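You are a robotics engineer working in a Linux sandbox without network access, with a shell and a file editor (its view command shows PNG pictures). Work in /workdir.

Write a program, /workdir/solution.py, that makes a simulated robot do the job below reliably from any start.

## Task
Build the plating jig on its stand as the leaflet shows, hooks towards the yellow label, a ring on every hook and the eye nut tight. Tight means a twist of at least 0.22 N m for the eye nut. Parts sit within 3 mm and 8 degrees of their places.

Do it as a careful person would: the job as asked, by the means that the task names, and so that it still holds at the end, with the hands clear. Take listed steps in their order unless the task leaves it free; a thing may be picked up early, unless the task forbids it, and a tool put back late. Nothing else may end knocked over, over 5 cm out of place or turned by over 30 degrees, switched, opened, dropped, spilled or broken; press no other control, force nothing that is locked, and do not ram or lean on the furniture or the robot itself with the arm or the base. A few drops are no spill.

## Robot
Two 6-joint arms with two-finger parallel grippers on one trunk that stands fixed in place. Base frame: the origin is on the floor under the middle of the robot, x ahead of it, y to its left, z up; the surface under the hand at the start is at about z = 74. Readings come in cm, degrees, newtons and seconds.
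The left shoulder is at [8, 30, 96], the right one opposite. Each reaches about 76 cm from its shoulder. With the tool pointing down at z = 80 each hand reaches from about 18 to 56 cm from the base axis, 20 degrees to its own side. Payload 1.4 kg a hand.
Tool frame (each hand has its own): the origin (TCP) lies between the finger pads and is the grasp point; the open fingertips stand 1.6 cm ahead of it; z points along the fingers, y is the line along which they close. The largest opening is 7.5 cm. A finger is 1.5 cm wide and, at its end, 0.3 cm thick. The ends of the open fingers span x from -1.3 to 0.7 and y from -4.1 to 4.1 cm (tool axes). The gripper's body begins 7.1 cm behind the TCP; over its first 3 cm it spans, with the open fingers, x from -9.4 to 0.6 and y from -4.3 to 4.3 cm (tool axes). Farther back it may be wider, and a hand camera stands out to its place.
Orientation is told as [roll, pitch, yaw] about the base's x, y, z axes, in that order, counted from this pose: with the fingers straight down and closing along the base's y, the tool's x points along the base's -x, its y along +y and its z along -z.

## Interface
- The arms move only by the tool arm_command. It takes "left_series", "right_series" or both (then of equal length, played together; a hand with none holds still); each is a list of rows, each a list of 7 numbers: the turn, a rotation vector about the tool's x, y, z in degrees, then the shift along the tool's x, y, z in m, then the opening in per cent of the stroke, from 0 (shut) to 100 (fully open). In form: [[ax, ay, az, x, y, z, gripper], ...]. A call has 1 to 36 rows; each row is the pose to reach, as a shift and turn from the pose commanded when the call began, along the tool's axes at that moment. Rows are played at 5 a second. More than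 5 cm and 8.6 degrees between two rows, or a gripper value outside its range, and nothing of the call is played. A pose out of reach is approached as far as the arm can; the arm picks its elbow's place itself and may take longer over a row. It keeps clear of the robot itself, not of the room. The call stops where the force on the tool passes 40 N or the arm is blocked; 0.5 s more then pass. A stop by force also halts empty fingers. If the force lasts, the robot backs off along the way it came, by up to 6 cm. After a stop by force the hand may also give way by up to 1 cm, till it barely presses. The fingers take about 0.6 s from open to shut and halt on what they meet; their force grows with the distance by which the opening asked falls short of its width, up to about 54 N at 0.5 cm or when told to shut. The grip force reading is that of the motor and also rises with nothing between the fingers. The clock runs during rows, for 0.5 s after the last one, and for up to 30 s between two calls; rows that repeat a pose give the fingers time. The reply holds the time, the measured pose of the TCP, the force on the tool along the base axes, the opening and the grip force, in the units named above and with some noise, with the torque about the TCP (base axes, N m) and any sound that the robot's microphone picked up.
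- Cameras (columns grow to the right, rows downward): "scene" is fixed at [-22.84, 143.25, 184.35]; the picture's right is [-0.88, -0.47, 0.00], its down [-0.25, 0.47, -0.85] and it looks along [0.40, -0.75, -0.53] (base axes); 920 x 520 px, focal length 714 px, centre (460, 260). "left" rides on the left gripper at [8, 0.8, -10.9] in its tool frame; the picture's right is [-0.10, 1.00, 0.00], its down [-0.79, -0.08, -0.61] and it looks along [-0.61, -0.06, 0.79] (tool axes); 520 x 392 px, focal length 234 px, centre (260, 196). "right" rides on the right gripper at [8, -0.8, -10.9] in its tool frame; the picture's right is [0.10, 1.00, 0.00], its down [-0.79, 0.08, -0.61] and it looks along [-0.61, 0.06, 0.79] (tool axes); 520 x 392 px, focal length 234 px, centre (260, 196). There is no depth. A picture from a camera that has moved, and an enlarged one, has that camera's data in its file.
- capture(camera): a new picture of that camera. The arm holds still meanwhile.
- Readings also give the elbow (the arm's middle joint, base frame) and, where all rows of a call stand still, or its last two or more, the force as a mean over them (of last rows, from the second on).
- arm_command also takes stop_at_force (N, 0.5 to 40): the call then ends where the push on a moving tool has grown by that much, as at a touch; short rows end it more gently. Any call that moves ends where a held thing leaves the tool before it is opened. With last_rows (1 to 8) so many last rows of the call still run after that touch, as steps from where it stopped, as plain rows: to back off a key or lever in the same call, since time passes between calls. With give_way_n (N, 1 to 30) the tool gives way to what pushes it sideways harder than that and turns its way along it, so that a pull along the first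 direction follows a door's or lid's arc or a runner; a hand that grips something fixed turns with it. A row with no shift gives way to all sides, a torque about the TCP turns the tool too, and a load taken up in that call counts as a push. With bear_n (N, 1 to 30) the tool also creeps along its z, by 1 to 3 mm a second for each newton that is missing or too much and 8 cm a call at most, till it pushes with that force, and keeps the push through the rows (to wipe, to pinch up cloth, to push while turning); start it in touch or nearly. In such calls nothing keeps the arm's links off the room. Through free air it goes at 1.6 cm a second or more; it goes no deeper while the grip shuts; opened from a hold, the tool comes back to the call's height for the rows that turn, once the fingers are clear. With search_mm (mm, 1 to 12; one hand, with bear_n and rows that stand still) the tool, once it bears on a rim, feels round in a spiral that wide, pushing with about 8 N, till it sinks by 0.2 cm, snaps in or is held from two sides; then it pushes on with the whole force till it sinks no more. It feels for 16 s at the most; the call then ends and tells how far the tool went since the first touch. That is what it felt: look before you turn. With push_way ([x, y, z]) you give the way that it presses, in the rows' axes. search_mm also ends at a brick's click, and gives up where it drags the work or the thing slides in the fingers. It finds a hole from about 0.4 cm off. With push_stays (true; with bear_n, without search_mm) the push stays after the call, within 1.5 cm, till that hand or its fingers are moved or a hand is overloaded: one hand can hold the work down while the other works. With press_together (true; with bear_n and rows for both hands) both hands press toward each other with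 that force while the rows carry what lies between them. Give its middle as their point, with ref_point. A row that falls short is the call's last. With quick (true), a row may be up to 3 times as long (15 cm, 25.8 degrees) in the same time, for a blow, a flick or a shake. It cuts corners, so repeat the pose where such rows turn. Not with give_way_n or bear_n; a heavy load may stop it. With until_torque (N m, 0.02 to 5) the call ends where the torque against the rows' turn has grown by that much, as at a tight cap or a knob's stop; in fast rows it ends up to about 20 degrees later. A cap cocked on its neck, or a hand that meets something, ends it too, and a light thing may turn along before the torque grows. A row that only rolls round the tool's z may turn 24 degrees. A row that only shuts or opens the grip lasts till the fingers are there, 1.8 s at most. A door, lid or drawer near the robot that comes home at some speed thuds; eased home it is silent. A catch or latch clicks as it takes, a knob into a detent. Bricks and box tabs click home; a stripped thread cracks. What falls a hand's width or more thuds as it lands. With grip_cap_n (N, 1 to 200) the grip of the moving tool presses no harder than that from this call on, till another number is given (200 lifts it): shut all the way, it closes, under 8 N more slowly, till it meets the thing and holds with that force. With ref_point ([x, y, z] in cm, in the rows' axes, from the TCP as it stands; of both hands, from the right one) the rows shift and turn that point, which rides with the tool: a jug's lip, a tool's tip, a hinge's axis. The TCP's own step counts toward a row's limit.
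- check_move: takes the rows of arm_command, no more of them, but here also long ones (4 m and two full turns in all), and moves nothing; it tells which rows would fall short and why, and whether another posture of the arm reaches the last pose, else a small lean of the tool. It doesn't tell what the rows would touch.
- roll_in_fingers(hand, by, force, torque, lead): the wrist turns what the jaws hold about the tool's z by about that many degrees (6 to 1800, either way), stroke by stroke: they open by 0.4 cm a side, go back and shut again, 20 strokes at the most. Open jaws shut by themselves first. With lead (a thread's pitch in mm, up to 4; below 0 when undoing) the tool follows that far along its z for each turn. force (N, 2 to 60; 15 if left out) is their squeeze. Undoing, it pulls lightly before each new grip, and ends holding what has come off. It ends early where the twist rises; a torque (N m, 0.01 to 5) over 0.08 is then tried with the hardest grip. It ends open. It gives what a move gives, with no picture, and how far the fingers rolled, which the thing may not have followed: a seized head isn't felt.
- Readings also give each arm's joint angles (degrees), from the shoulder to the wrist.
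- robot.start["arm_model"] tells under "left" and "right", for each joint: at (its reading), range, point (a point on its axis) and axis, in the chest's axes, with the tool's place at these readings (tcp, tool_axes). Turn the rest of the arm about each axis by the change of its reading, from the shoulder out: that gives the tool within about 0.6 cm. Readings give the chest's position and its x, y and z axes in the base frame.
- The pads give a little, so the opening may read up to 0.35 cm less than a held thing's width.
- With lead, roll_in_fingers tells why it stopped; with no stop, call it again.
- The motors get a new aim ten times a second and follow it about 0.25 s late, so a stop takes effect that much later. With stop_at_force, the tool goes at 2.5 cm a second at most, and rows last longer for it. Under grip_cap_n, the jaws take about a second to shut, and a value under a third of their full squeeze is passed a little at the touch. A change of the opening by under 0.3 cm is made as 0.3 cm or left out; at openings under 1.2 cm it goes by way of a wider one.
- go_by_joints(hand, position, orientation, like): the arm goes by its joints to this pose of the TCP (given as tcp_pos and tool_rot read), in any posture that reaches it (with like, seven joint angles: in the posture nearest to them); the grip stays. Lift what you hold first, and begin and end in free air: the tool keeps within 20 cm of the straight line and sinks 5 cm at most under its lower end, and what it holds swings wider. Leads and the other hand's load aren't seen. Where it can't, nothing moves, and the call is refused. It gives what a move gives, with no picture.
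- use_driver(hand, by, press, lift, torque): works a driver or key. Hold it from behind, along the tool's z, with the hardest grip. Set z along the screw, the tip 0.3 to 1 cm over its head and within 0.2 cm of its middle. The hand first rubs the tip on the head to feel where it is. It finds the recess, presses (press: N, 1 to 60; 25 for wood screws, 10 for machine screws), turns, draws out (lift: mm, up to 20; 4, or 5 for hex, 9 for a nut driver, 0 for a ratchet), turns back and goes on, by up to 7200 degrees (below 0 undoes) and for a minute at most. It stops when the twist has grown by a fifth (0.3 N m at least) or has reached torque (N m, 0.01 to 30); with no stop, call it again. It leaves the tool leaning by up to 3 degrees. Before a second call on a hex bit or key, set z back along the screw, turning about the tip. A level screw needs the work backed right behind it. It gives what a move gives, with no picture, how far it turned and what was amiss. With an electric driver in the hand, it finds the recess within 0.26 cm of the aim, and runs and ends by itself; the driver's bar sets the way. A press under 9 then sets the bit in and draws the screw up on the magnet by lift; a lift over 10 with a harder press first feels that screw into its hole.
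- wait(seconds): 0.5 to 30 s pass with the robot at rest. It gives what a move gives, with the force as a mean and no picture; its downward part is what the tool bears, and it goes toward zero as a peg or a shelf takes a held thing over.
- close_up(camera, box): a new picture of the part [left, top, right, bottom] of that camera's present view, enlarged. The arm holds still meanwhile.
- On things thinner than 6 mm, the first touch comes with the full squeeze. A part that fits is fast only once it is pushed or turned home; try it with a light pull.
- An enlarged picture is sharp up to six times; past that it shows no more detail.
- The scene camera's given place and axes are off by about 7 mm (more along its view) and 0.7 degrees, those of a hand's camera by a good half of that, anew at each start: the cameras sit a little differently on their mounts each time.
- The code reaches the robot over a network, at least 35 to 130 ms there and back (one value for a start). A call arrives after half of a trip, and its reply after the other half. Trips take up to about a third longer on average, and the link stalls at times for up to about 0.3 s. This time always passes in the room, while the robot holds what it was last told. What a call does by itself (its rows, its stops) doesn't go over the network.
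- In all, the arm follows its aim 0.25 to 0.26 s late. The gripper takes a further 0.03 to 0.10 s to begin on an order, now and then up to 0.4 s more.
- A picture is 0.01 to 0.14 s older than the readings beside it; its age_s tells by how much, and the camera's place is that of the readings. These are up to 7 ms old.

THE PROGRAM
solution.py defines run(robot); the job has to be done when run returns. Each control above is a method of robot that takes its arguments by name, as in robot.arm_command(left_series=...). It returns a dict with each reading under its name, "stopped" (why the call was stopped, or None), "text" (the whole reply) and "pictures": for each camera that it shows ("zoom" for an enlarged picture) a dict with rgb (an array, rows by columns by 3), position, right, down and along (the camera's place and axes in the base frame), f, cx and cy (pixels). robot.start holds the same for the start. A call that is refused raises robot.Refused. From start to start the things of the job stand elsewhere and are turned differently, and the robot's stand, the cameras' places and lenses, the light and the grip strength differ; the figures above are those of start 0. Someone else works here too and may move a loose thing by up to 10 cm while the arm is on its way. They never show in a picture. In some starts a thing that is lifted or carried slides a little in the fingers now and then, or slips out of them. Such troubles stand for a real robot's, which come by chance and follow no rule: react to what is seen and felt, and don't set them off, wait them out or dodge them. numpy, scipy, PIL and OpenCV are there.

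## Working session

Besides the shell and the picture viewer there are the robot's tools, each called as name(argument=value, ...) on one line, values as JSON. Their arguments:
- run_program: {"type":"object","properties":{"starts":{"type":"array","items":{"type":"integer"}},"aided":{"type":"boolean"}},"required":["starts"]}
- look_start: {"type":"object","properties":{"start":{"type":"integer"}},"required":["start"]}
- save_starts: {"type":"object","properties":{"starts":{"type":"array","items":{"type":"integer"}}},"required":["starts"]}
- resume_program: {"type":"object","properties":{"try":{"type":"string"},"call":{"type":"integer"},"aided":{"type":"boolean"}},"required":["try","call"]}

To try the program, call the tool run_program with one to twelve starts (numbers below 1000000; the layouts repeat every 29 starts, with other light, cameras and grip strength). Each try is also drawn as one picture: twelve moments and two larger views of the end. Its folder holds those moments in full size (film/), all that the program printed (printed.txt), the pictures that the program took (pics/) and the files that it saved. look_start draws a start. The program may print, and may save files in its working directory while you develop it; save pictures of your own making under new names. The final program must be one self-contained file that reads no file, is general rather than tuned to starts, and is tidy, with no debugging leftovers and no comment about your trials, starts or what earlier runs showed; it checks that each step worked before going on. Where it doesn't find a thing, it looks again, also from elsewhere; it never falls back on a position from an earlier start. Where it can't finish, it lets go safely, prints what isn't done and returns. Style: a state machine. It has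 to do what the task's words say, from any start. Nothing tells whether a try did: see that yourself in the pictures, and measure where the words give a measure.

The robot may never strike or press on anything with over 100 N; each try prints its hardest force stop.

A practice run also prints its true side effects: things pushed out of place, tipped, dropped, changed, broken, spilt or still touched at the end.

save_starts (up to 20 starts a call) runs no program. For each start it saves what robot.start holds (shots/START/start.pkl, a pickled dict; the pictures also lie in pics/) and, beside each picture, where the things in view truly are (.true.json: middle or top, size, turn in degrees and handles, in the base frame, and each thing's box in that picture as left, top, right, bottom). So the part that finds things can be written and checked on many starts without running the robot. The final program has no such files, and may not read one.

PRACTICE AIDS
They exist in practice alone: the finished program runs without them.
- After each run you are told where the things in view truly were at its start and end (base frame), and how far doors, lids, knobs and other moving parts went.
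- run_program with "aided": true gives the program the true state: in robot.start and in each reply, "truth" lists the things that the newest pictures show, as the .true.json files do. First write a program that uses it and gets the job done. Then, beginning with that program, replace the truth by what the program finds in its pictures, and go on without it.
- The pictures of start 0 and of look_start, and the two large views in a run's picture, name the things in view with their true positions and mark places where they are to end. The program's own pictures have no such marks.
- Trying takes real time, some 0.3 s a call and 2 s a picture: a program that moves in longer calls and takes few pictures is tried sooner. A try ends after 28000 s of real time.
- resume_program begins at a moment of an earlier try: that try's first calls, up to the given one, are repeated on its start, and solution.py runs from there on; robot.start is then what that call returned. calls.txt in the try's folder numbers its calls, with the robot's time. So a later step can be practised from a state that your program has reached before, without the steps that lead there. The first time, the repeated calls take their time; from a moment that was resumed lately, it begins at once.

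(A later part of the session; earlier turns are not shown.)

```bash
cd /workdir; cat src/e_bench.py
```

```text
# ---------------------------------------------------------------- finding things

ON_TABLE = spread(0.7, 0.7, 0, 0, 0, 8.0)
LEVEL = spread(0, 0, 0.04, 0.15, 0.15, 0)
ANYWHERE = spread(4.0, 4.0, 0, 0, 0, 5.0)
FIXED = spread(0.4, 0.4, 0.05, 0.1, 0.1, 0.7)
IN_SLOT = spread(0.15, 0.08, 0.04, 2.0, 5.0, 2.0)
GUESSED = {"rack": spread(0.4, 0.4, 0, 0, 0, 2.5), "leaflet": spread(1.5, 3.0, 0.5, 0.5, 2.0, 5.0),
           "nut": spread(0.7, 0.7, 0, 0, 0, 24.0)}
WANTED = {"stand": 1, "leaflet": 1, "tube": 3, "bar": 3, "nut": 1, "washer": 1, "rack": 1}
LEAST_LIKENESS = {"rack": 0.15, "leaflet": 0.4, **dict.fromkeys(RING_KINDS, 0.5)}
FACING_ROBOT = ("stand", "leaflet", "rack")
PROPPED_UP = spread(0.3, 0.3, 0.4, 8.0, 8.0, 0)
TIP_ALLOWANCE = 0.5
PARKED = np.array([-30.0, -45, 120, 72, 90, 0])


def resting(kind, fallen=False):
    """Poses in which a kind of thing rests on a level at z = 0."""
    flat = [shift(z=0.21) @ turn("y", 90)]
    upright = {"tube": [shift(z=TUBE_LENGTH / 2)], "washer": [shift(z=WASHER_HEIGHT / 2)]}
    toppled = {"tube": [shift(z=1.4) @ turn("x", 90)], "nut": [shift(z=1.2) @ turn("y", 101)],
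               "bar": [shift(z=HUB_HEIGHT) @ turn("x", 180), shift(z=1.4) @ turn("y", 90)]}
    poses = flat if kind in RING_KINDS else upright.get(kind, [np.eye(4)])
    return poses + toppled.get(kind, []) if fallen else poses


def hook_evidence(view, T):
    """How clearly bare metal shows where the hooks of a bar at T would be, and not beside them."""
    points = np.array([[(x, place + aside, z) for place in HOOK_PLACES for x, z in HOOK_PROFILE[1:4]]
                       for aside in (0, -1.0, 1.0)])
    metal = lookup(view.paint_map("steel", 1), view.project(carry(T, points)))
    return np.mean(metal[0] - metal[1:].mean(0))


def unexplained(view, pixels, known):
    """Those of the pixels that look at the table's level, with no known thing in the way."""
    ground = view.on_level(pixels, TABLE)
    pixels = pixels[(ground[:, 0] > 15) & (np.linalg.norm(ground - view.eye, axis=1) < 150)]
    for shape, T in known:
        pixels = pixels[np.isinf(first_hits(view, pixels, shape, T)).all(1)]
    return pixels


class Template:
    """Points on a resting thing that show its paints, and points beside it that should not."""

    steps = (1.0, 0.6, 0.4, 0.25, 0.15, 0)

    def __init__(self, kind, rest):
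        self.kind, self.rest = kind, rest
        parts = [(SHAPES[ring], T) for ring, T in RING_SLOTS[::-1]] if kind == "rack" else [(SHAPES[kind], rest)]
        inner, paints = [], []
        for shape, T in parts:
            for points, paint in shape.pieces:
                count = 1 if paint == "mirror" else int(6 + np.ptp(points, axis=0).max())
                mix = RANDOM.dirichlet(np.full(len(points), 0.12 if count > 1 else 50), count)
                inner += list(carry(T, 0.9 * mix @ points + 0.1 * points.mean(0)))
                paints += ["steel" if paint == "mirror" else paint] * count
            if shape.wire:
                line = carry(T, shape.wire[0][::3])
                line = line[line[:, 2] > 2.6] if kind == "rack" else line
                inner, paints = inner + list(line), paints + [shape.wire[2]] * len(line)
        self.inner, self.paints = np.array(inner), np.array(paints)
        self.source = np.repeat(np.arange(len(inner)), 12)
        room = 0.4 + parts[0][0].slim
        outer = self.inner[self.source] + RANDOM.normal(size=(len(self.source), 3)) * room * [1.5, 1.5, 0.5]
        distance = np.min([shape.distance(carry(inverse(T), outer)) for shape, T in parts], 0)
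        beside = RANDOM.permutation(np.flatnonzero((distance > 0.7 * room) & (outer[:, 2] > 0)))[:len(inner) + 20]
        self.outer, self.source = outer[beside], self.source[beside]

    def likeness(self, view, places):
        """How well the picture matches at each place: x, y and yaw on the table."""
        T = shift(places[:, 0], places[:, 1], TABLE) @ turn("z", places[:, 2])
        inner, outer = view.project(carry(T, self.inner)), view.project(carry(T, self.outer))
        score = np.zeros(len(places))
        for paint in set(self.paints):
            image, own = view.paint_map(paint, 1), self.paints == paint
            weight = 0.25 if paint == "steel" and self.kind == "bar" else 1.0
            seen = (lookup(image, inner[:, own]) * view.inside(inner[:, own], 0)).mean(1)
            score += weight * (seen - lookup(image, outer[:, own[self.source]]).mean(1))
        if self.kind in FACING_ROBOT:
            return score / len(set(self.paints))
        return score * (0.4 + 0.6 * ramp(lookup(view.paint_map("table", 8), outer).mean(1), 0.1, 0.4))

    def seeds(self, view, known):
        """Places that would explain pixels of the first paint."""
        paint = self.paints[0]
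        shown = view.paint_map(paint, 1) > 0.5
        if self.kind not in FACING_ROBOT:
            shown &= view.paint_map(paint, 16) < 0.7
        pixels = unexplained(view, RANDOM.permutation(np.argwhere(shown))[:6000, ::-1] + 0.5, known)
        if len(pixels) < 5:
            return np.zeros((0, 3))
        _, cell, crowd = np.unique(pixels // 12, axis=0, return_inverse=True, return_counts=True)
        chance = (0.1 + lookup(view.paint_map("table", 16), pixels[None])[0]) / crowd[cell.ravel()] ** 0.7
        pixels = RANDOM.choice(pixels, 2500, p=chance / chance.sum())
        anchors = RANDOM.choice(self.inner[self.paints == paint], len(pixels))
        widest = {"stand": 12, "rack": 12, "leaflet": 35}.get(self.kind, 180)
        yaws = RANDOM.uniform(-widest, widest, len(pixels))
        middles = view.on_level(pixels, TABLE + anchors[:, 2:]) - carry(turn("z", yaws), anchors[:, None])[:, 0]
        return np.c_[middles[:, :2], yaws]

    def guesses(self, view, known):
        """Likely poses, best first, where no known thing shows."""
        places, sway = self.seeds(view, known), 40 / SHAPES[self.kind].radius
        for size in self.steps if len(places) else ():
            score = self.likeness(view, places) - (places[:, 0] < 15) - (places[:, 0] > 95)
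            places, score, best = places[np.argsort(-score)], np.sort(score)[::-1], []
            while len(places) and len(best) < 8 and score[0] > 0.15:
                best.append(places[0])
                far = np.linalg.norm(places[:, :2] - places[0, :2], axis=1) > 2.0
                places, score = places[far], score[far]
            if not best:
                return []
            places = np.repeat(best, 80, 0) + RANDOM.normal(size=(80 * len(best), 3)) * size * [1, 1, sway]
            if self.kind == "bar":
                places[::3, 2] += 180
            places = np.vstack([best, places])
            if size == 0:
                good = self.likeness(view, np.array(best)) > LEAST_LIKENESS.get(self.kind, 0.28)
                return [shift(x, y, TABLE) @ turn("z", yaw) @ self.rest for x, y, yaw in np.array(best)[good]]
        return []


class RingTemplate(Template):
    """A lying ring mirrors its surroundings; it is told by the sharp edges on both sides of its wire."""

    steps = (0.2, 0.12, 0.06, 0)

    def __init__(self, kind, rest):
        self.kind, self.rest, self.line = kind, rest, carry(rest, SHAPES[kind].wire[0][::3])

    def seeds(self, view, known):
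        pixels = unexplained(view, block(*(np.arange(12.0, size - 12, 4) for size in view.size), (0,))[:, :2], known)
        middles = view.on_level(pixels, TABLE)[:, :2]
        yaws = range(0, 120, 12) if self.kind == "triangle ring" else [0]
        places = [np.c_[middles, np.full(len(middles), yaw)] for yaw in yaws if len(middles)]
        return np.vstack([np.zeros((0, 3))] + [each[np.argsort(-self.likeness(view, each))[:200]] for each in places])

    def likeness(self, view, places):
        points = carry(shift(places[:, 0], places[:, 1], TABLE) @ turn("z", places[:, 2]), self.line)
        pixels, depth = view.project(points), np.maximum(view.local(points)[..., 2:], 2)
        normals = unit(np.roll(pixels, 1, 1) - np.roll(pixels, -1, 1))[..., ::-1] * [-1, 1]
        half = normals * SHAPES[self.kind].wire[1] * view.focal / depth
        return np.mean([view.inside(rim) / (1 + (view.edge_distance(rim, normals) / 2) ** 2)
                        for rim in (pixels + half, pixels - half)], (0, 2))


class LeafletTemplate(Template):
    """The leaflet is told by its foot: paper above, table before it, and no paper beside it."""

    def __init__(self, kind, rest):
        self.kind, self.rest, lean = kind, rest, turn("y", 30)
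        self.inner = carry(lean, block((0,), np.linspace(-19.5, 19.5, 27), (0.6, 2.0)))
        self.paints = np.full(len(self.inner), "paper")
        self.face = carry(lean, block((0,), (-20, -10, 0, 10, 20), np.linspace(3, 29, 8)))
        self.beside = carry(lean, block((0,), (-23, 23), np.linspace(1, 12, 6)))
        self.before = block((-1.5,), np.linspace(-19.5, 19.5, 27), (0,))

    def likeness(self, view, places):
        T = shift(places[:, 0], places[:, 1], TABLE) @ turn("z", places[:, 2])

        def shown(points, paint):
            pixels = view.project(carry(T, points))
            return lookup(view.paint_map(paint, 4), pixels) * view.inside(pixels, 0)

        foot = shown(self.inner, "paper").reshape(len(T), -1, 2).mean(2) * shown(self.before, "table")
        return foot.mean(1) + 0.4 * (shown(self.face, "paper").mean(1) - shown(self.beside, "paper").mean(1))


@lru_cache(maxsize=None)
def templates(kind, fallen):
    style = RingTemplate if kind in RING_KINDS else LeafletTemplate if kind == "leaflet" else Template
    return [style(kind, rest) for rest in resting(kind, fallen)]


class Bench:
    """The two hands, the things on the table, and looking and moving among them.

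    While a ring changes hands, giver holds the true shapes of the giving arm, so that the other can come close.
    While later steps are weighed, foreseen holds the room that the finished jig will take.
    """

    def __init__(self, robot):
        self.belief, self.things, self.giver, self.edges = Belief(), [], [], None
        self.surveyed, self.foreseen = False, []
        self.hands = [Hand(robot, self.belief, side) for side in SIDES]
        self.chest = shift(*robot.start["chest position"]) @ shift(6)
        self.hands[0].partner, self.hands[1].partner = self.hands[::-1]
        for hand in self.hands:
            view = View(hand.first_picture, hand.camera, hand.cast)
            self.learn_cast(hand, view)
            self.fit_fingers(hand, view)

    def all_of(self, kind):
        return [thing for thing in self.things if thing.kind == kind and not thing.lost]

    def solids(self, *left_out):
        return [(thing.shape, thing.world()) for thing in self.things if not thing.lost and thing not in left_out]

    def hiders(self, *left_out):
        return self.solids(*left_out) + [part for hand in self.hands for part in hand.parts()]

    def known(self, fallen):
        """Shapes that explain what a picture shows; a fallen part may lie on the rack or on the stand's plate."""
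        stands, racks = (self.all_of(kind) * fallen for kind in ("stand", "rack"))
        return self.hiders(*stands, *racks) + [(POST, stand.world()) for stand in stands]

    # ------------------------------------------------------------ looking

    def learn_cast(self, hand, view):
        seen, cast = colour_cast(view)
        if seen > hand.wood_seen:
            hand.wood_seen, hand.cast, view.cast, view.maps = seen, cast, cast, {}

    def fit_fingers(self, hand, view):
        shape, T = hand.parts()[0]
        fit = Fit(view, shape, T, self.solids(), self.belief.relative(hand.tool, hand.camera, T[:3, 3])[1])
        if fit.quality > 0.7 and fit.surprise < 25:
            self.belief.absorb(hand.tool, hand.camera, fit)

    def trial(self, view, thing):
        view.refresh()
        T = thing.world()
        return Fit(view, thing.shape, T, self.hiders(thing), self.belief.relative(thing, view.frame, T[:3, 3])[1])

    def fit(self, view, thing, least=0.5, fewest=14):
        """Fits a thing in a picture, with more and more of its slack if need be, and takes the best fit in.

        Returns whether that fit was good, or None if too little of the thing shows.
        """
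        saved, tries = self.belief.covariance, []
        for share in (0, 1) if thing.guessed else (0, 1, 2.5):
            self.belief.covariance = saved.copy()
            thing.stir(share)
            for hand in self.hands:
                self.belief.loosen(hand.tool, hand.wobble() * 3 * share ** 2 * (view.frame is hand.camera))
            fit = self.trial(view, thing)
            merit = (fit.quality - 0.04 * share) * (fit.count >= fewest and fit.surprise < 20)
            tries.append((merit, fit, self.belief.covariance))
            if merit > 0.74 or fit.count < fewest / 2:
                break
        merit, fit, self.belief.covariance = max(tries, key=lambda each: each[0])
        thing.last_fit = fit
        if merit < max(least, 0.58 * (thing.kind in RING_KINDS)):
            self.belief.covariance = saved
            return False if fit.count >= fewest else None
        if thing.guessed:
            self.belief.loosen(thing, in_own_axes(ANYWHERE, pose(thing.T[:3, :3], (0, 0, 0))))
            thing.guessed = False
        self.belief.absorb(thing, view.frame, fit)
        return True

    def zoom_box(self, hand, points, margin):
        """The part of a hand's picture that holds the points with a margin in cm; None if that is all of it."""
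        view = View(hand.first_picture, hand.camera, hand.cast)
        pixels = view.project(points)
        pad = margin * view.focal / np.maximum(view.local(points)[:, 2:], 5)
        low, high = np.clip((pixels - pad).min(0), 0, view.size), np.clip((pixels + pad).max(0), 0, view.size)
        size = view.size * max(((high - low) / view.size).max(), 1 / 5)
        corner = np.clip((low + high - size) / 2, 0, view.size - size)
        return None if size[0] > 0.85 * view.size[0] else np.r_[corner, corner + size].round().astype(int).tolist()

    def look(self, hand, things, points=None, margin=1.2):
        """One enlarged picture of the things (or of these points), and for each whether it was there."""
        if points is None:
            points = np.vstack([thing.corners() for thing in things])
        view = hand.picture(self.zoom_box(hand, points, margin))
        return [self.fit(view, thing) for thing in things]

    def look_at(self, hand, thing):
        """Looks at a thing together with what it rests on; says whether it was there."""
        if isinstance(thing.parent, Thing):
            return self.look(hand, [thing.parent, thing], thing.corners(), 2.5)[1]
        return self.look(hand, [thing])[0]

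    def missing(self):
        counts = dict(WANTED, **{kind: 4 for kind in RING_KINDS if self.all_of("rack")})
        return [kind for kind, count in counts.items() if len(self.all_of(kind)) < count]

    def scan(self, hand, points, fallen):
        """A wide picture refits what is known and is searched for what is missing; rings need a closer one."""
        wide = hand.picture()
        self.learn_cast(hand, wide)
        for thing in self.all_of("stand") + self.all_of("bar") + self.all_of("tube"):
            thing.stir(0.15)
            self.fit(wide, thing, 0.7, 40)
        for kind in self.missing():
            view = hand.picture(self.zoom_box(hand, points, 9.0)) if kind in RING_KINDS else wide
            for template in templates(kind, fallen):
                view.refresh()
                guesses = template.guesses(view, self.known(fallen)) if kind in self.missing() else []
                for seen in [inverse(view.camera) @ T for T in guesses[:5]]:
                    if kind in self.missing():
                        self.try_guess(hand, view, template, hand.camera.world() @ seen, fallen)

    def try_guess(self, hand, view, template, T, fallen):
        """Accepts a guessed thing if its outline fits, also in an enlarged picture, and if it has room."""
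        view.refresh()
        kind, rest = template.kind, template.rest
        ground = T @ inverse(rest)
        levels = TABLE + np.array([0, RACK_FLOOR, PLATE_TOP, RACK_TOP] if fallen else [0])
        places = [shift(*view.on_level(view.project(ground[:3, 3]), level)) @ turn("z", azimuth_of(ground[:, 0])) @ rest
                  for level in levels]
        T = next((place for place in places if not self.crowded(kind, place)), None)
        if T is None:
            return
        propped = T is not places[0]
        doubt, slack = (in_own_axes(each + propped * PROPPED_UP, rest)
                        for each in (LEVEL + GUESSED.get(kind, ON_TABLE), ON_TABLE))
        saved, known = self.belief.snapshot(), list(self.things)
        twins = [thing for thing in self.all_of(kind) if thing.parent is None and apart(thing.world(), T)[0] < 4]
        thing = twins[0] if twins else Thing(self.belief, kind, None, T, doubt)
        thing.put(None, T, doubt, FIXED if kind in FACING_ROBOT else slack)
        thing.guessed, thing.propped = True, propped
        self.things += [] if twins else [thing]
        found = self.confirm_rack(hand, thing) if kind == "rack" else self.confirm(hand, view, thing)
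        if not found or (not propped and self.crowded(kind, thing.world(), thing)):
            self.things = known
            self.belief.restore(saved)

    def crowded(self, kind, T, *left_out):
        """Whether a thing at T would stand in another."""
        balls = np.array([[0, 0, 0.3, 0.8]]) if kind in FACING_ROBOT else load_balls(kind)
        return any((shape.distance(carry(inverse(place) @ T, balls[:, :3])) - balls[:, 3]).min() < -0.3
                   for shape, place in self.solids(*left_out))

    def confirm(self, hand, view, thing):
        view.refresh()
        T = thing.world()
        if thing.kind in FACING_ROBOT:
            return self.fit(view, thing, 0.65, 60)
        shown, whole = (len(outline(view, thing.shape, T, others, 2.0)[0]) for others in (self.hiders(thing), []))
        if shown < 0.7 * whole or view.inside(view.project(carry(T, thing.shape.corners)), 0).mean() < 0.8:
            return False
        if whole > 100 and self.trial(view, thing).quality < 0.45:
            return False
        view = hand.picture(self.zoom_box(hand, carry(T, thing.shape.corners), 1.2))
        if thing.kind == "bar":
            seen = self.trial(view, thing).pose
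            lead = hook_evidence(view, seen) - hook_evidence(view, seen @ turn("z", 180))
            if abs(lead) < 0.15:
                return False
            thing.T = T @ turn("z", 180 * (lead < 0))
        return self.fit(view, thing, 0.62)

    def confirm_rack(self, hand, rack):
        """The rack's slots look alike, so it is also fitted whole slots away from the guess."""
        view = hand.picture(self.zoom_box(hand, rack.corners(), 3.0))
        self.things += [Thing(self.belief, kind, rack, slot, IN_SLOT) for kind, slot in RING_SLOTS]
        options = []
        for T in rack.T @ shift(np.array([0, -1, 1]) * SLOT_PITCH):
            rack.T = T
            options.append((self.trial(view, rack).quality, T))
        rack.T = max(options, key=lambda option: option[0])[1]
        return view.inside(view.project(rack.corners())).mean() > 0.7 and self.fit(view, rack, 0.72, 300)

    # ------------------------------------------------------------ keeping clear

    def clearance(self, hand, joints, opening=None, left_out=(), loaded=False, alone=False):
        """Least room, up to 3 cm, round arm and hand (and load, if asked) at each set of joint angles."""
        frames = hand.frames(np.atleast_2d(joints))
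        balls = hand_balls(hand.sign)
        if loaded and hand.load is not None:
            carried = load_balls(hand.load.kind)
            balls = np.vstack([balls, np.c_[carry(hand.load.T, carried[:, :3]), carried[:, 3:]]])
        opening = np.reshape(max(hand.width, hand.opening) if opening is None else opening, (-1, 1, 1))
        centres = carry(frames[-1], balls[:, :3]) + opening / 2 * balls[:, 5:] * frames[-1][:, None, :3, 1]
        centres = np.concatenate([centres] + [carry(frames[k], part[:, :3]) for k, part in ARM_BALLS.items()], 1)
        sizes = np.vstack([balls[:, 3:5]] + [part[:, 3:5] for part in ARM_BALLS.values()]).sum(1)
        radii = np.broadcast_to(sizes, centres.shape[:2])
        room = np.minimum(centres[..., 2] - TABLE - radii + TIP_ALLOWANCE * (sizes < 0.25), 3.0)
        low, high = centres.min((0, 1)) - 9, centres.max((0, 1)) + 9
        still = self.solids(hand.load, *left_out) + [(CHEST, self.chest)] + self.unknown_space() + self.foreseen
        for (shape, T), reach in [(each, radii) for each in still] + [(each, radii + 0.6) for each in self.giver]:
            corners = carry(T, shape.corners)
            if np.all(corners.max(0) > low) and np.all(corners.min(0) < high):
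                local = carry(inverse(T), centres)
                near = (np.abs(local - shape.middle) - shape.corners[-1] + shape.middle).max(-1) < reach + room
                if near.any():
                    room[near] = np.minimum(room[near], shape.distance(local[near]) - reach[near])
        if not (alone or self.giver):
            theirs = hand.partner.bulk()
            gaps = (cdist(centres.reshape(-1, 3), theirs[:, :3]) - theirs[:, 3]).min(1)
            room = np.minimum(room, gaps.reshape(room.shape) - radii)
        return room.min(1)

    def unknown_space(self):
        """Room that may hold tall things which have not been found yet."""
        depth = 41 if not self.all_of("stand") else 58 if not self.all_of("leaflet") else None
        fog = [] if depth is None else [(FOG, shift(depth, 0, TABLE))]
        return [] if self.surveyed else fog + [(MIST, shift(z=TABLE))]

    def route(self, hand, goal, margin=1.5):
        """Waypoints in joint angles to the goal: the shortest free way on a random map."""
        def room(joints):
            return self.clearance(hand, joints, loaded=True)

        ends = np.array([hand.joints, goal])
        at_ends = room(ends)

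        def free(a, b):
            way = np.linspace(a, b, int(np.abs(b - a) @ [1, 1, 0.8, 0.5, 0.4, 0.25] / 1.2) + 2)
            needed = np.minimum((at_ends - 0.15 + 0.08 * cdist(way, ends)).min(1), margin)
            return np.all(room(way) >= needed)

        if free(*ends):
            return ends[1:]
        for width in (12, 20, 35, 50):
            nodes = ends[0] + RANDOM.uniform(-0.1, 1.1, (120, 1)).clip(0, 1) * (ends[1] - ends[0])
            nodes += width * (RANDOM.normal(size=(120, 6)) * RANDOM.uniform(0.4, 1.2, (120, 1)) - [0, 0.5, 0, 0, 0, 0])
            reachable = hand.solve(hand.frames(nodes)[-1])[1] > 3
            nodes = np.vstack([ends, nodes[reachable & (np.abs(nodes[:, 0]) < 100) & (nodes[:, 2] > 25)]])
            nodes = nodes[(room(nodes) > margin + 0.5) | (np.arange(len(nodes)) < 2)]
            lengths = cdist(*[nodes * [1, 1, 0.8, 0.6, 0.6, 0.4]] * 2) + 10
            lengths[0, 1] = lengths[1, 0] = 0
            checked = set()
            for _ in range(80):
                total, before = shortest_path(lengths, indices=1, return_predecessors=True)
                if np.isinf(total[0]):
                    break
                way = [0]
                while way[-1] != 1:
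                    way.append(before[way[-1]])
                for a, b in zip(way, way[1:]):
                    if (a, b) not in checked and not free(nodes[a], nodes[b]):
                        lengths[a, b] = lengths[b, a] = 0
                        break
                    checked.add((a, b))
                else:
                    return nodes[way[1:]]
        return None

    def make_room(self, hand, poses):
        """Parks the other hand if it is in the way at any of these tool poses."""
        joints = hand.solve(np.asarray(poses))[0]
        if np.any(self.clearance(hand, joints, loaded=True) < self.clearance(hand, joints, loaded=True, alone=True)):
            self.park(hand.partner)

    def travel(self, hand, T, insist=True):
        """Takes a hand to T through free air; if it insists, the other hand gives way."""
        goal, spare = hand.solve(T)
        if spare < 0:
            raise Trouble("a pose is out of reach")
        path = self.route(hand, goal)
        if path is None and insist and not self.giver:
            self.park(hand.partner)
            path = self.route(hand, goal)
        if path is None:
            raise Trouble("there is no free way")
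        for way in (path, path[-1:]):
            hand.anchor()
            if not hand.follow(way, 1.0 if hand.load is None else 0.8):
                raise Trouble(f"the arm did not get there: {hand.reply['stopped'] or 'out of its reach'}")
            distance, angle = apart(hand.pose(), hand.frames(goal)[-1])
            hand.adrift |= distance > 0.6 or angle > 1.8
            if not hand.adrift:
                break

    def park(self, hand):
        if np.abs(PARKED - hand.joints).max() > 5:
            self.travel(hand, hand.frames(PARKED)[-1], insist=False)

    def go_and_see(self, hand, points, distances, elevations, azimuths=None, left_out=(), alone=False):
        """Takes a camera to the nearest free place from which the points show; says whether there is one."""
        count, target = 400, points.mean(0)
        if azimuths is None:
            azimuths = azimuth_of(target - hand.origin[:3, 3]) + np.array([-50, 50])
        limits = np.array([azimuths, elevations, distances], float)
        azimuth, elevation, distance = RANDOM.uniform(*limits.T, (count, 3)).T
        eyes = target - (turn("z", azimuth) @ turn("y", elevation))[:, :3, 0] * distance[:, None]
        poses = shift(*eyes.T) @ pointing(azimuth, 68 - elevation) @ shift(*-hand.camera.T[:3, 3])
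        blockers = self.solids(*left_out) + ([] if alone else hand.partner.parts())

        def shows(eye, shapes):
            depths = [shape.depths(carry(inverse(T), eye), (points - eye) @ T[:3, :3]).min(1) for shape, T in shapes]
            return np.mean(np.min(depths + [np.ones(len(points))], 0) > 0.97) > 0.7

        view = View(hand.first_picture, hand.camera, hand.cast)
        sight = target - view.eye
        now = azimuth_of(sight), -math.degrees(math.asin(unit(sight)[2])), np.linalg.norm(sight)
        if (np.all(np.abs(now - limits.mean(1)) < np.ptp(limits, axis=1) / 2 + 3) and view.local(target)[2] > 0
                and view.inside(view.project(points), 30).all() and shows(view.eye, blockers + hand.parts())):
            return True
        joints, spare = hand.solve(poses)
        usable = np.flatnonzero(spare > 5)
        usable = usable[np.argsort(np.abs(joints[usable] - hand.joints).max(1))][:100]
        for k in usable[self.clearance(hand, joints[usable], alone=alone) > 2.5] if len(usable) else []:
            if shows(eyes[k], blockers):
                try:
                    if alone:
                        self.make_room(hand, [poses[k]])
                    self.travel(hand, poses[k], insist=alone)
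                except Slip:
                    raise
                except Trouble as trouble:
                    print(f"going to look: {trouble}")
                    return False
                return True
        return False
```

```bash
cd /workdir; cat src/b_shapes.py
```

```text
# ---------------------------------------------------------------- shapes of the things

def block(xs, ys, zs):
    return np.array([[x, y, z] for x in xs for y in ys for z in zs], float)


def circle(radius, count, z=0.0):
    a = np.arange(count) * 2 * math.pi / count
    return np.c_[radius * np.cos(a), radius * np.sin(a), np.full(count, z)]


def drum(radius, low, high, count=32):
    return np.vstack([circle(radius, count, low), circle(radius, count, high)])


def upright_circle(radius, z=0.0):
    return circle(radius, 48)[:, [2, 0, 1]] + [0, 0, z]


def rounded_triangle(side, radius):
    """Centre line of a triangle in the y-z plane, apex up, about its centroid."""
    points = []
    for corner in (90, 210, 330):
        centre = side / math.sqrt(3) * np.array([math.cos(math.radians(corner)), math.sin(math.radians(corner))])
        arc = np.radians(corner + np.linspace(-60, 60, 5))
        points += list(centre + radius * np.c_[np.cos(arc), np.sin(arc)])
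        ahead = np.array([math.cos(math.radians(corner + 150)), math.sin(math.radians(corner + 150))])
        points += list(points[-1] + np.arange(1, 12)[:, None] / 12 * side * ahead)
    return np.c_[np.zeros(len(points)), points]


class Shape:
    """Painted convex pieces and at most one closed wire.

    slim is half the width of its thinnest telling part; rough is how far its outline may be misjudged.
    """

    def __init__(self, pieces=(), wire=None, slim=0.5, rough=0.02):
        self.pieces, self.wire, self.slim, self.rough = pieces, wire, slim, rough
        self.paints = np.array([paint for _, paint in pieces] + ([wire[2]] if wire else []))
        self.planes, self.first = np.zeros((0, 4)), []
        self.ends, self.faces, self.owner = np.zeros((0, 2, 3)), np.zeros((0, 2, 4)), np.zeros(0, int)
        for index, (points, _) in enumerate(pieces):
            hull = ConvexHull(points)
            self.first.append(len(self.planes))
            self.planes = np.vstack([self.planes, np.unique(hull.equations.round(5) + 0.0, axis=0)])
            creases = [(np.delete(corners, k), [face, other])
                       for face, (corners, others) in enumerate(zip(hull.simplices, hull.neighbors))
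                       for k, other in enumerate(others)
                       if other > face and hull.equations[face, :3] @ hull.equations[other, :3] < 0.9999]
            self.ends = np.vstack([self.ends, [points[corners] for corners, _ in creases]])
            self.faces = np.vstack([self.faces, [hull.equations[pair] for _, pair in creases]])
            self.owner = np.r_[self.owner, [index] * len(creases)]
        self.boxes = np.array([[points.min(0), points.max(0)] for points, _ in pieces]
                              + ([[wire[0].min(0) - wire[1], wire[0].max(0) + wire[1]]] if wire else []))
        self.corners = block(*np.array([self.boxes[:, 0].min(0), self.boxes[:, 1].max(0)]).T)
        self.middle = self.corners.mean(0)
        self.radius = np.linalg.norm(self.corners[0] - self.middle)

    def depths(self, eye, rays):
        """How far along each ray each part is met; infinite for a miss."""
        found = []
        if self.first:
            slope = rays @ self.planes[:, :3].T
            t = -(self.planes[:, :3] @ eye + self.planes[:, 3]) / np.where(np.abs(slope) < 1e-9, 1e-9, slope)
            enter = np.maximum.reduceat(np.where(slope < 0, t, -np.inf), self.first, 1)
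            leave = np.minimum.reduceat(np.where(slope >= 0, t, np.inf), self.first, 1)
            found.append(np.where((enter < leave) & (enter > 0), enter, np.inf))
        if self.wire:
            line, length = self.wire[0] - eye, np.linalg.norm(rays, axis=1, keepdims=True)
            along = rays / length @ line.T
            hit = ((line ** 2).sum(1) - along ** 2 < self.wire[1] ** 2) & (along > 0)
            found.append(np.where(hit, along, np.inf).min(1, keepdims=True) / length)
        return np.hstack(found)

    def distance(self, points):
        """Distance of points from the shape, never overstated; negative inside."""
        beyond = np.maximum(self.boxes[:, 0] - points[:, None], points[:, None] - self.boxes[:, 1])
        distance = np.linalg.norm(np.maximum(beyond, 0), axis=2) + np.minimum(beyond.max(2), 0)
        if self.first:
            faces = np.maximum.reduceat(points @ self.planes[:, :3].T + self.planes[:, 3], self.first, 1)
            distance[:, :len(self.first)] = np.maximum(distance[:, :len(self.first)], faces)
        if self.wire:
            distance[:, -1] = cdist(points, self.wire[0]).min(1) - self.wire[1]
        return distance.min(1)

    def rim(self, eye):
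        """The outline as seen from the eye: its segments, their outward directions and their parts.

        Glossy green shows no colour at a grazing angle; wood is told by the edges of its top.
        """
        grazing = 0.14 * (self.paints[self.owner] == "green") * np.linalg.norm(eye - self.ends.mean(1), axis=1)
        facing = self.faces[..., :3] @ eye + self.faces[..., 3] > grazing[:, None] * (self.faces[..., 2] > 0.9)
        top_of_wood = (self.faces[..., 2] > 0.9).any(1) & facing.any(1)
        on_rim = np.where(self.paints[self.owner] == "wood", top_of_wood, facing[:, 0] != facing[:, 1])
        ends, outward, owner = self.ends[on_rim], self.faces[on_rim, :, :3].sum(1), self.owner[on_rim]
        if self.wire:
            line = np.stack([self.wire[0], np.roll(self.wire[0], 1, 0)], 1)
            across = unit(np.cross(line[:, 1] - line[:, 0], line[:, 0] - eye))
            for side in (across, -across):
                ends = np.vstack([ends, line + self.wire[1] * side[:, None]])
                outward, owner = np.vstack([outward, side]), np.r_[owner, [len(self.first)] * len(line)]
        return ends, outward, owner


PLATE_TOP, POST_TOP, STUD_FOOT, STUD_TOP = 1.6, 24.0, 24.4, 26.2
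TUBE_LENGTH, HUB_HEIGHT, WASHER_HEIGHT, EYE_CENTRE = 6.0, 1.6, 0.5, 3.55
HOOK_PLACES = (-12.0, -4.0, 4.0, 12.0)
HOOK_PROFILE = ((-0.5, 1.04), (-1.59, 1.04), (-2.18, 0.42), (-2.88, 0.42), (-3.68, 1.28))
DIP_X, DIP_Z = -2.53, 0.42
SLOT_PITCH, ROW_PITCH, RACK_FLOOR, RACK_TOP = 4.2, 7.8, 0.94, 2.1


def bar_pieces():
    section = [(x * a, 0.74 + z * b) for x, z in ((0.52, 0.54), (0.45, 0.61)) for a in (1, -1) for b in (1, -1)]
    hub = [block((-half, half), (-half, half), zs) for half, zs in ((1.38, (0.09, 1.53)), (1.2, (0, HUB_HEIGHT)))]
    pieces = [(np.vstack(hub), "green")]
    pieces += [(np.array([(x, sign * y, z) for x, z in section for y in (1.4, 13.0)]), "green") for sign in (1, -1)]
    for place in HOOK_PLACES:
        for stretch in zip(HOOK_PROFILE, HOOK_PROFILE[1:]):
            corners = [(x, place + y, z - down) for x, z in stretch for y in (-0.28, 0.28) for down in (0, 0.27)]
            pieces.append((np.array(corners), "mirror"))
    return pieces


def rack_pieces():
    pieces = [(block((-8.47, 8.47), (-11.97, 11.97), (0, RACK_FLOOR)), "wood")]
    for slot in (np.arange(4) - 1.5) * SLOT_PITCH:
        pieces += [(block((slot + side * 0.32, slot + side * 0.84), (-11.2, 11.2), (RACK_FLOOR, RACK_TOP)), "wood")
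                   for side in (1, -1)]
    return pieces


@lru_cache(maxsize=None)
def hand_shape(opening):
    """Fingers and gripper body in the tool's frame."""
    pieces = [(block((-9.4, 0.6), (-4.5, 4.5), (-9.0, -7.1)), "gripper"),
              (drum(3.0, -19.0, -9.0, 8) - [HAND_OFFSET, 0, 0], "gripper")]
    stations = ((1.6, -0.55, 0.0, 0.22), (-1.5, -3.3, 0.0, 0.72), (-5.7, -7.0, 0.35, 2.7))
    for sign in (1, -1):
        for pair, paint in ((stations[:2], "finger"), (stations[1:], "gripper")):
            pieces.append((np.array([(x, sign * (opening / 2 + y), z) for z, back, inner, outer in pair
                                     for x in (back, 0.62) for y in (inner, outer)]), paint))
        pieces.append((block((-9.4, 0.62), sign * (opening / 2 + np.array([0.35, 2.7])), (-7.1, -5.7)), "gripper"))
    return Shape(pieces, slim=0.6)


SHAPES = {
    "stand": Shape([(block((-6, 6), (-8.5, 8.5), (0, PLATE_TOP)), "grey"),
                    (np.vstack([block((-0.6, 0.6), (-0.6, 0.6), (PLATE_TOP, POST_TOP)),
                                block((-0.4, 0.4), (-0.4, 0.4), (STUD_FOOT,))]), "copper"),
                    (np.vstack([drum(0.36, STUD_FOOT, STUD_TOP - 0.2, 16), circle(0.31, 16, STUD_TOP)]), "copper")],
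                   slim=0.6),
    "rack": Shape(rack_pieces(), slim=0.2, rough=0.04),
    "leaflet": Shape([(carry(turn("y", 30), block((0, 0.2), (-21, 21), (0, 30.7))), "paper")], slim=3.0, rough=0.3),
    "tube": Shape([(drum(1.4, -TUBE_LENGTH / 2, TUBE_LENGTH / 2), "yellow")], slim=1.0),
    "bar": Shape(bar_pieces(), slim=0.5),
    "washer": Shape([(drum(1.4, -WASHER_HEIGHT / 2, WASHER_HEIGHT / 2), "copper")], slim=0.4),
    "nut": Shape([(drum(1.2, 0, 1.4), "copper")]
                 + [(block((-0.25, 0.25), (0.58 * sign, 1.12 * sign), (1.4, 2.4)), "copper") for sign in (1, -1)],
                 wire=(upright_circle(1.35, EYE_CENTRE), 0.35, "copper"), slim=0.35),
    "large ring": Shape(wire=(upright_circle(2.16), 0.245, "steel"), slim=0.2, rough=0.03),
    "triangle ring": Shape(wire=(rounded_triangle(3.0, 0.65), 0.205, "steel"), slim=0.2, rough=0.03),
    "small ring": Shape(wire=(upright_circle(1.5), 0.2, "brass"), slim=0.2, rough=0.03),
}
STACK_KINDS = ("tube", "bar", "washer", "nut")
RING_KINDS = ("large ring", "triangle ring", "small ring")
RING_SLOTS = [(kind, shift((slot - 1.5) * SLOT_PITCH, (1 - row) * ROW_PITCH, RACK_FLOOR - SHAPES[kind].corners[0, 2]))
              for row, kind in enumerate(RING_KINDS) for slot in range(4)]
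LINK_SHAPES = {1: Shape([(block((-3, 3), (-3.3, 3.3), (-3, UPPER_ARM + 3)), "robot")]),
               2: Shape([(block((-3, FOREARM + 3), (-3.3, 3.3), (0, FOREARM_RISE + 3)), "robot")]),
               3: Shape([(block((-3, 7), (-3.3, 3.3), (-WRIST - 3, 3)), "robot")])}
POST = Shape(SHAPES["stand"].pieces[1:])
JIG = Shape([(block((-6, 2.5), (-14.5, 14.5), (0, 25.5)), "unknown")])
CAMERA = Shape([(block((7, 10.5), (-2.5, 2.5), (-13.6, -10.2)), "robot"),
                (block((0, 7), (-1, 1), (-13, -11)), "robot")])
CHEST = Shape([(block((-20, 9), (-45, 45), (-16, -5)), "robot")])
FOG = Shape([(block((0, 60), (-70, 70), (0, 27)), "unknown")])
MIST = Shape([(block((18, 100), (-70, 110), (0, 7)), "unknown")])


@lru_cache(maxsize=None)
def hand_balls(sign):
    """Balls that fill the shut hand, in the tool's frame: centre, radius, extra room wanted, and way of opening."""
    rows = ((1.45, (-0.45, 0.45), 0.12, 0.17, 0), (0.7, (-1.1, -0.35, 0.38), 0.18, 0.22, 0),
            (-0.3, (-1.9, -0.8, 0.3), 0.27, 0.3, 0), (-1.5, (-2.9, -1.3, 0.25), 0.37, 0.4, 0.1),
            (-3.0, (-4.0, -2.0, -0.1), 0.8, 0.7, 0.1), (-4.7, (-5.2, -2.8, -0.4), 1.25, 1.0, 0.2),
            (-6.4, (-8.2, -5.4, -2.8, -0.5), 1.5, 1.2, 0.2))
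    balls = [(x, side * y, z, radius, room, side) for z, xs, y, radius, room in rows for x in xs for side in (1, -1)]
    balls += [(x, y, -8.05, 1.1, 0.2, 0) for x in (-8.5, -5.8, -3.0, -0.4) for y in (-3.5, -1.75, 0, 1.75, 3.5)]
    balls += [(-HAND_OFFSET, 0, -11.5, 3.3, 0.5, 0), (-HAND_OFFSET, 0, -HAND, 3.8, 0.8, 0), (2, 0, -12, 0.9, 0.3, 0),
              (5, 0, -12, 0.9, 0.3, 0), (8.8, 0.8 * sign, -11.9, 1.7, 0.2, 0)]
    return np.array(balls)


ARM_BALLS = {1: np.array([(0, 0, z, 4.2, 1.0) for z in (14, 20, UPPER_ARM)]),
             2: np.array([(x, 0, FOREARM_RISE, 3.8, 1.0) for x in (4, 9, 14, 19, FOREARM)]),
             3: np.array([(4, 0, -WRIST, 3.3, 1.0)])}


@lru_cache(maxsize=None)
def load_balls(kind):
    """Balls that fill a carried thing, in its own frame."""
    if kind == "bar":
        balls = [(0, y, 0.75, 0.7) for y in np.linspace(-12.4, 12.4, 19)] + [(0, 0, 0.8, 0.8)]
        balls += [(x, y, 0.7, 0.65) for y in HOOK_PLACES for x in (-1.8, -3.1)]
    elif kind == "tube":
        balls = [(0, 0, z, 1.4) for z in (-1.6, 0, 1.6)]
    elif kind == "nut":
        balls = [(0, 0, 1.2, 1.2), (0, 0, EYE_CENTRE, 1.7)]
    elif kind == "washer":
        balls = [(*point, 0.25) for point in circle(1.15, 8)]
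    else:
        balls = [(*point, SHAPES[kind].wire[1]) for point in SHAPES[kind].wire[0][::3]]
    return np.c_[balls, np.zeros((len(balls), 2))]
```

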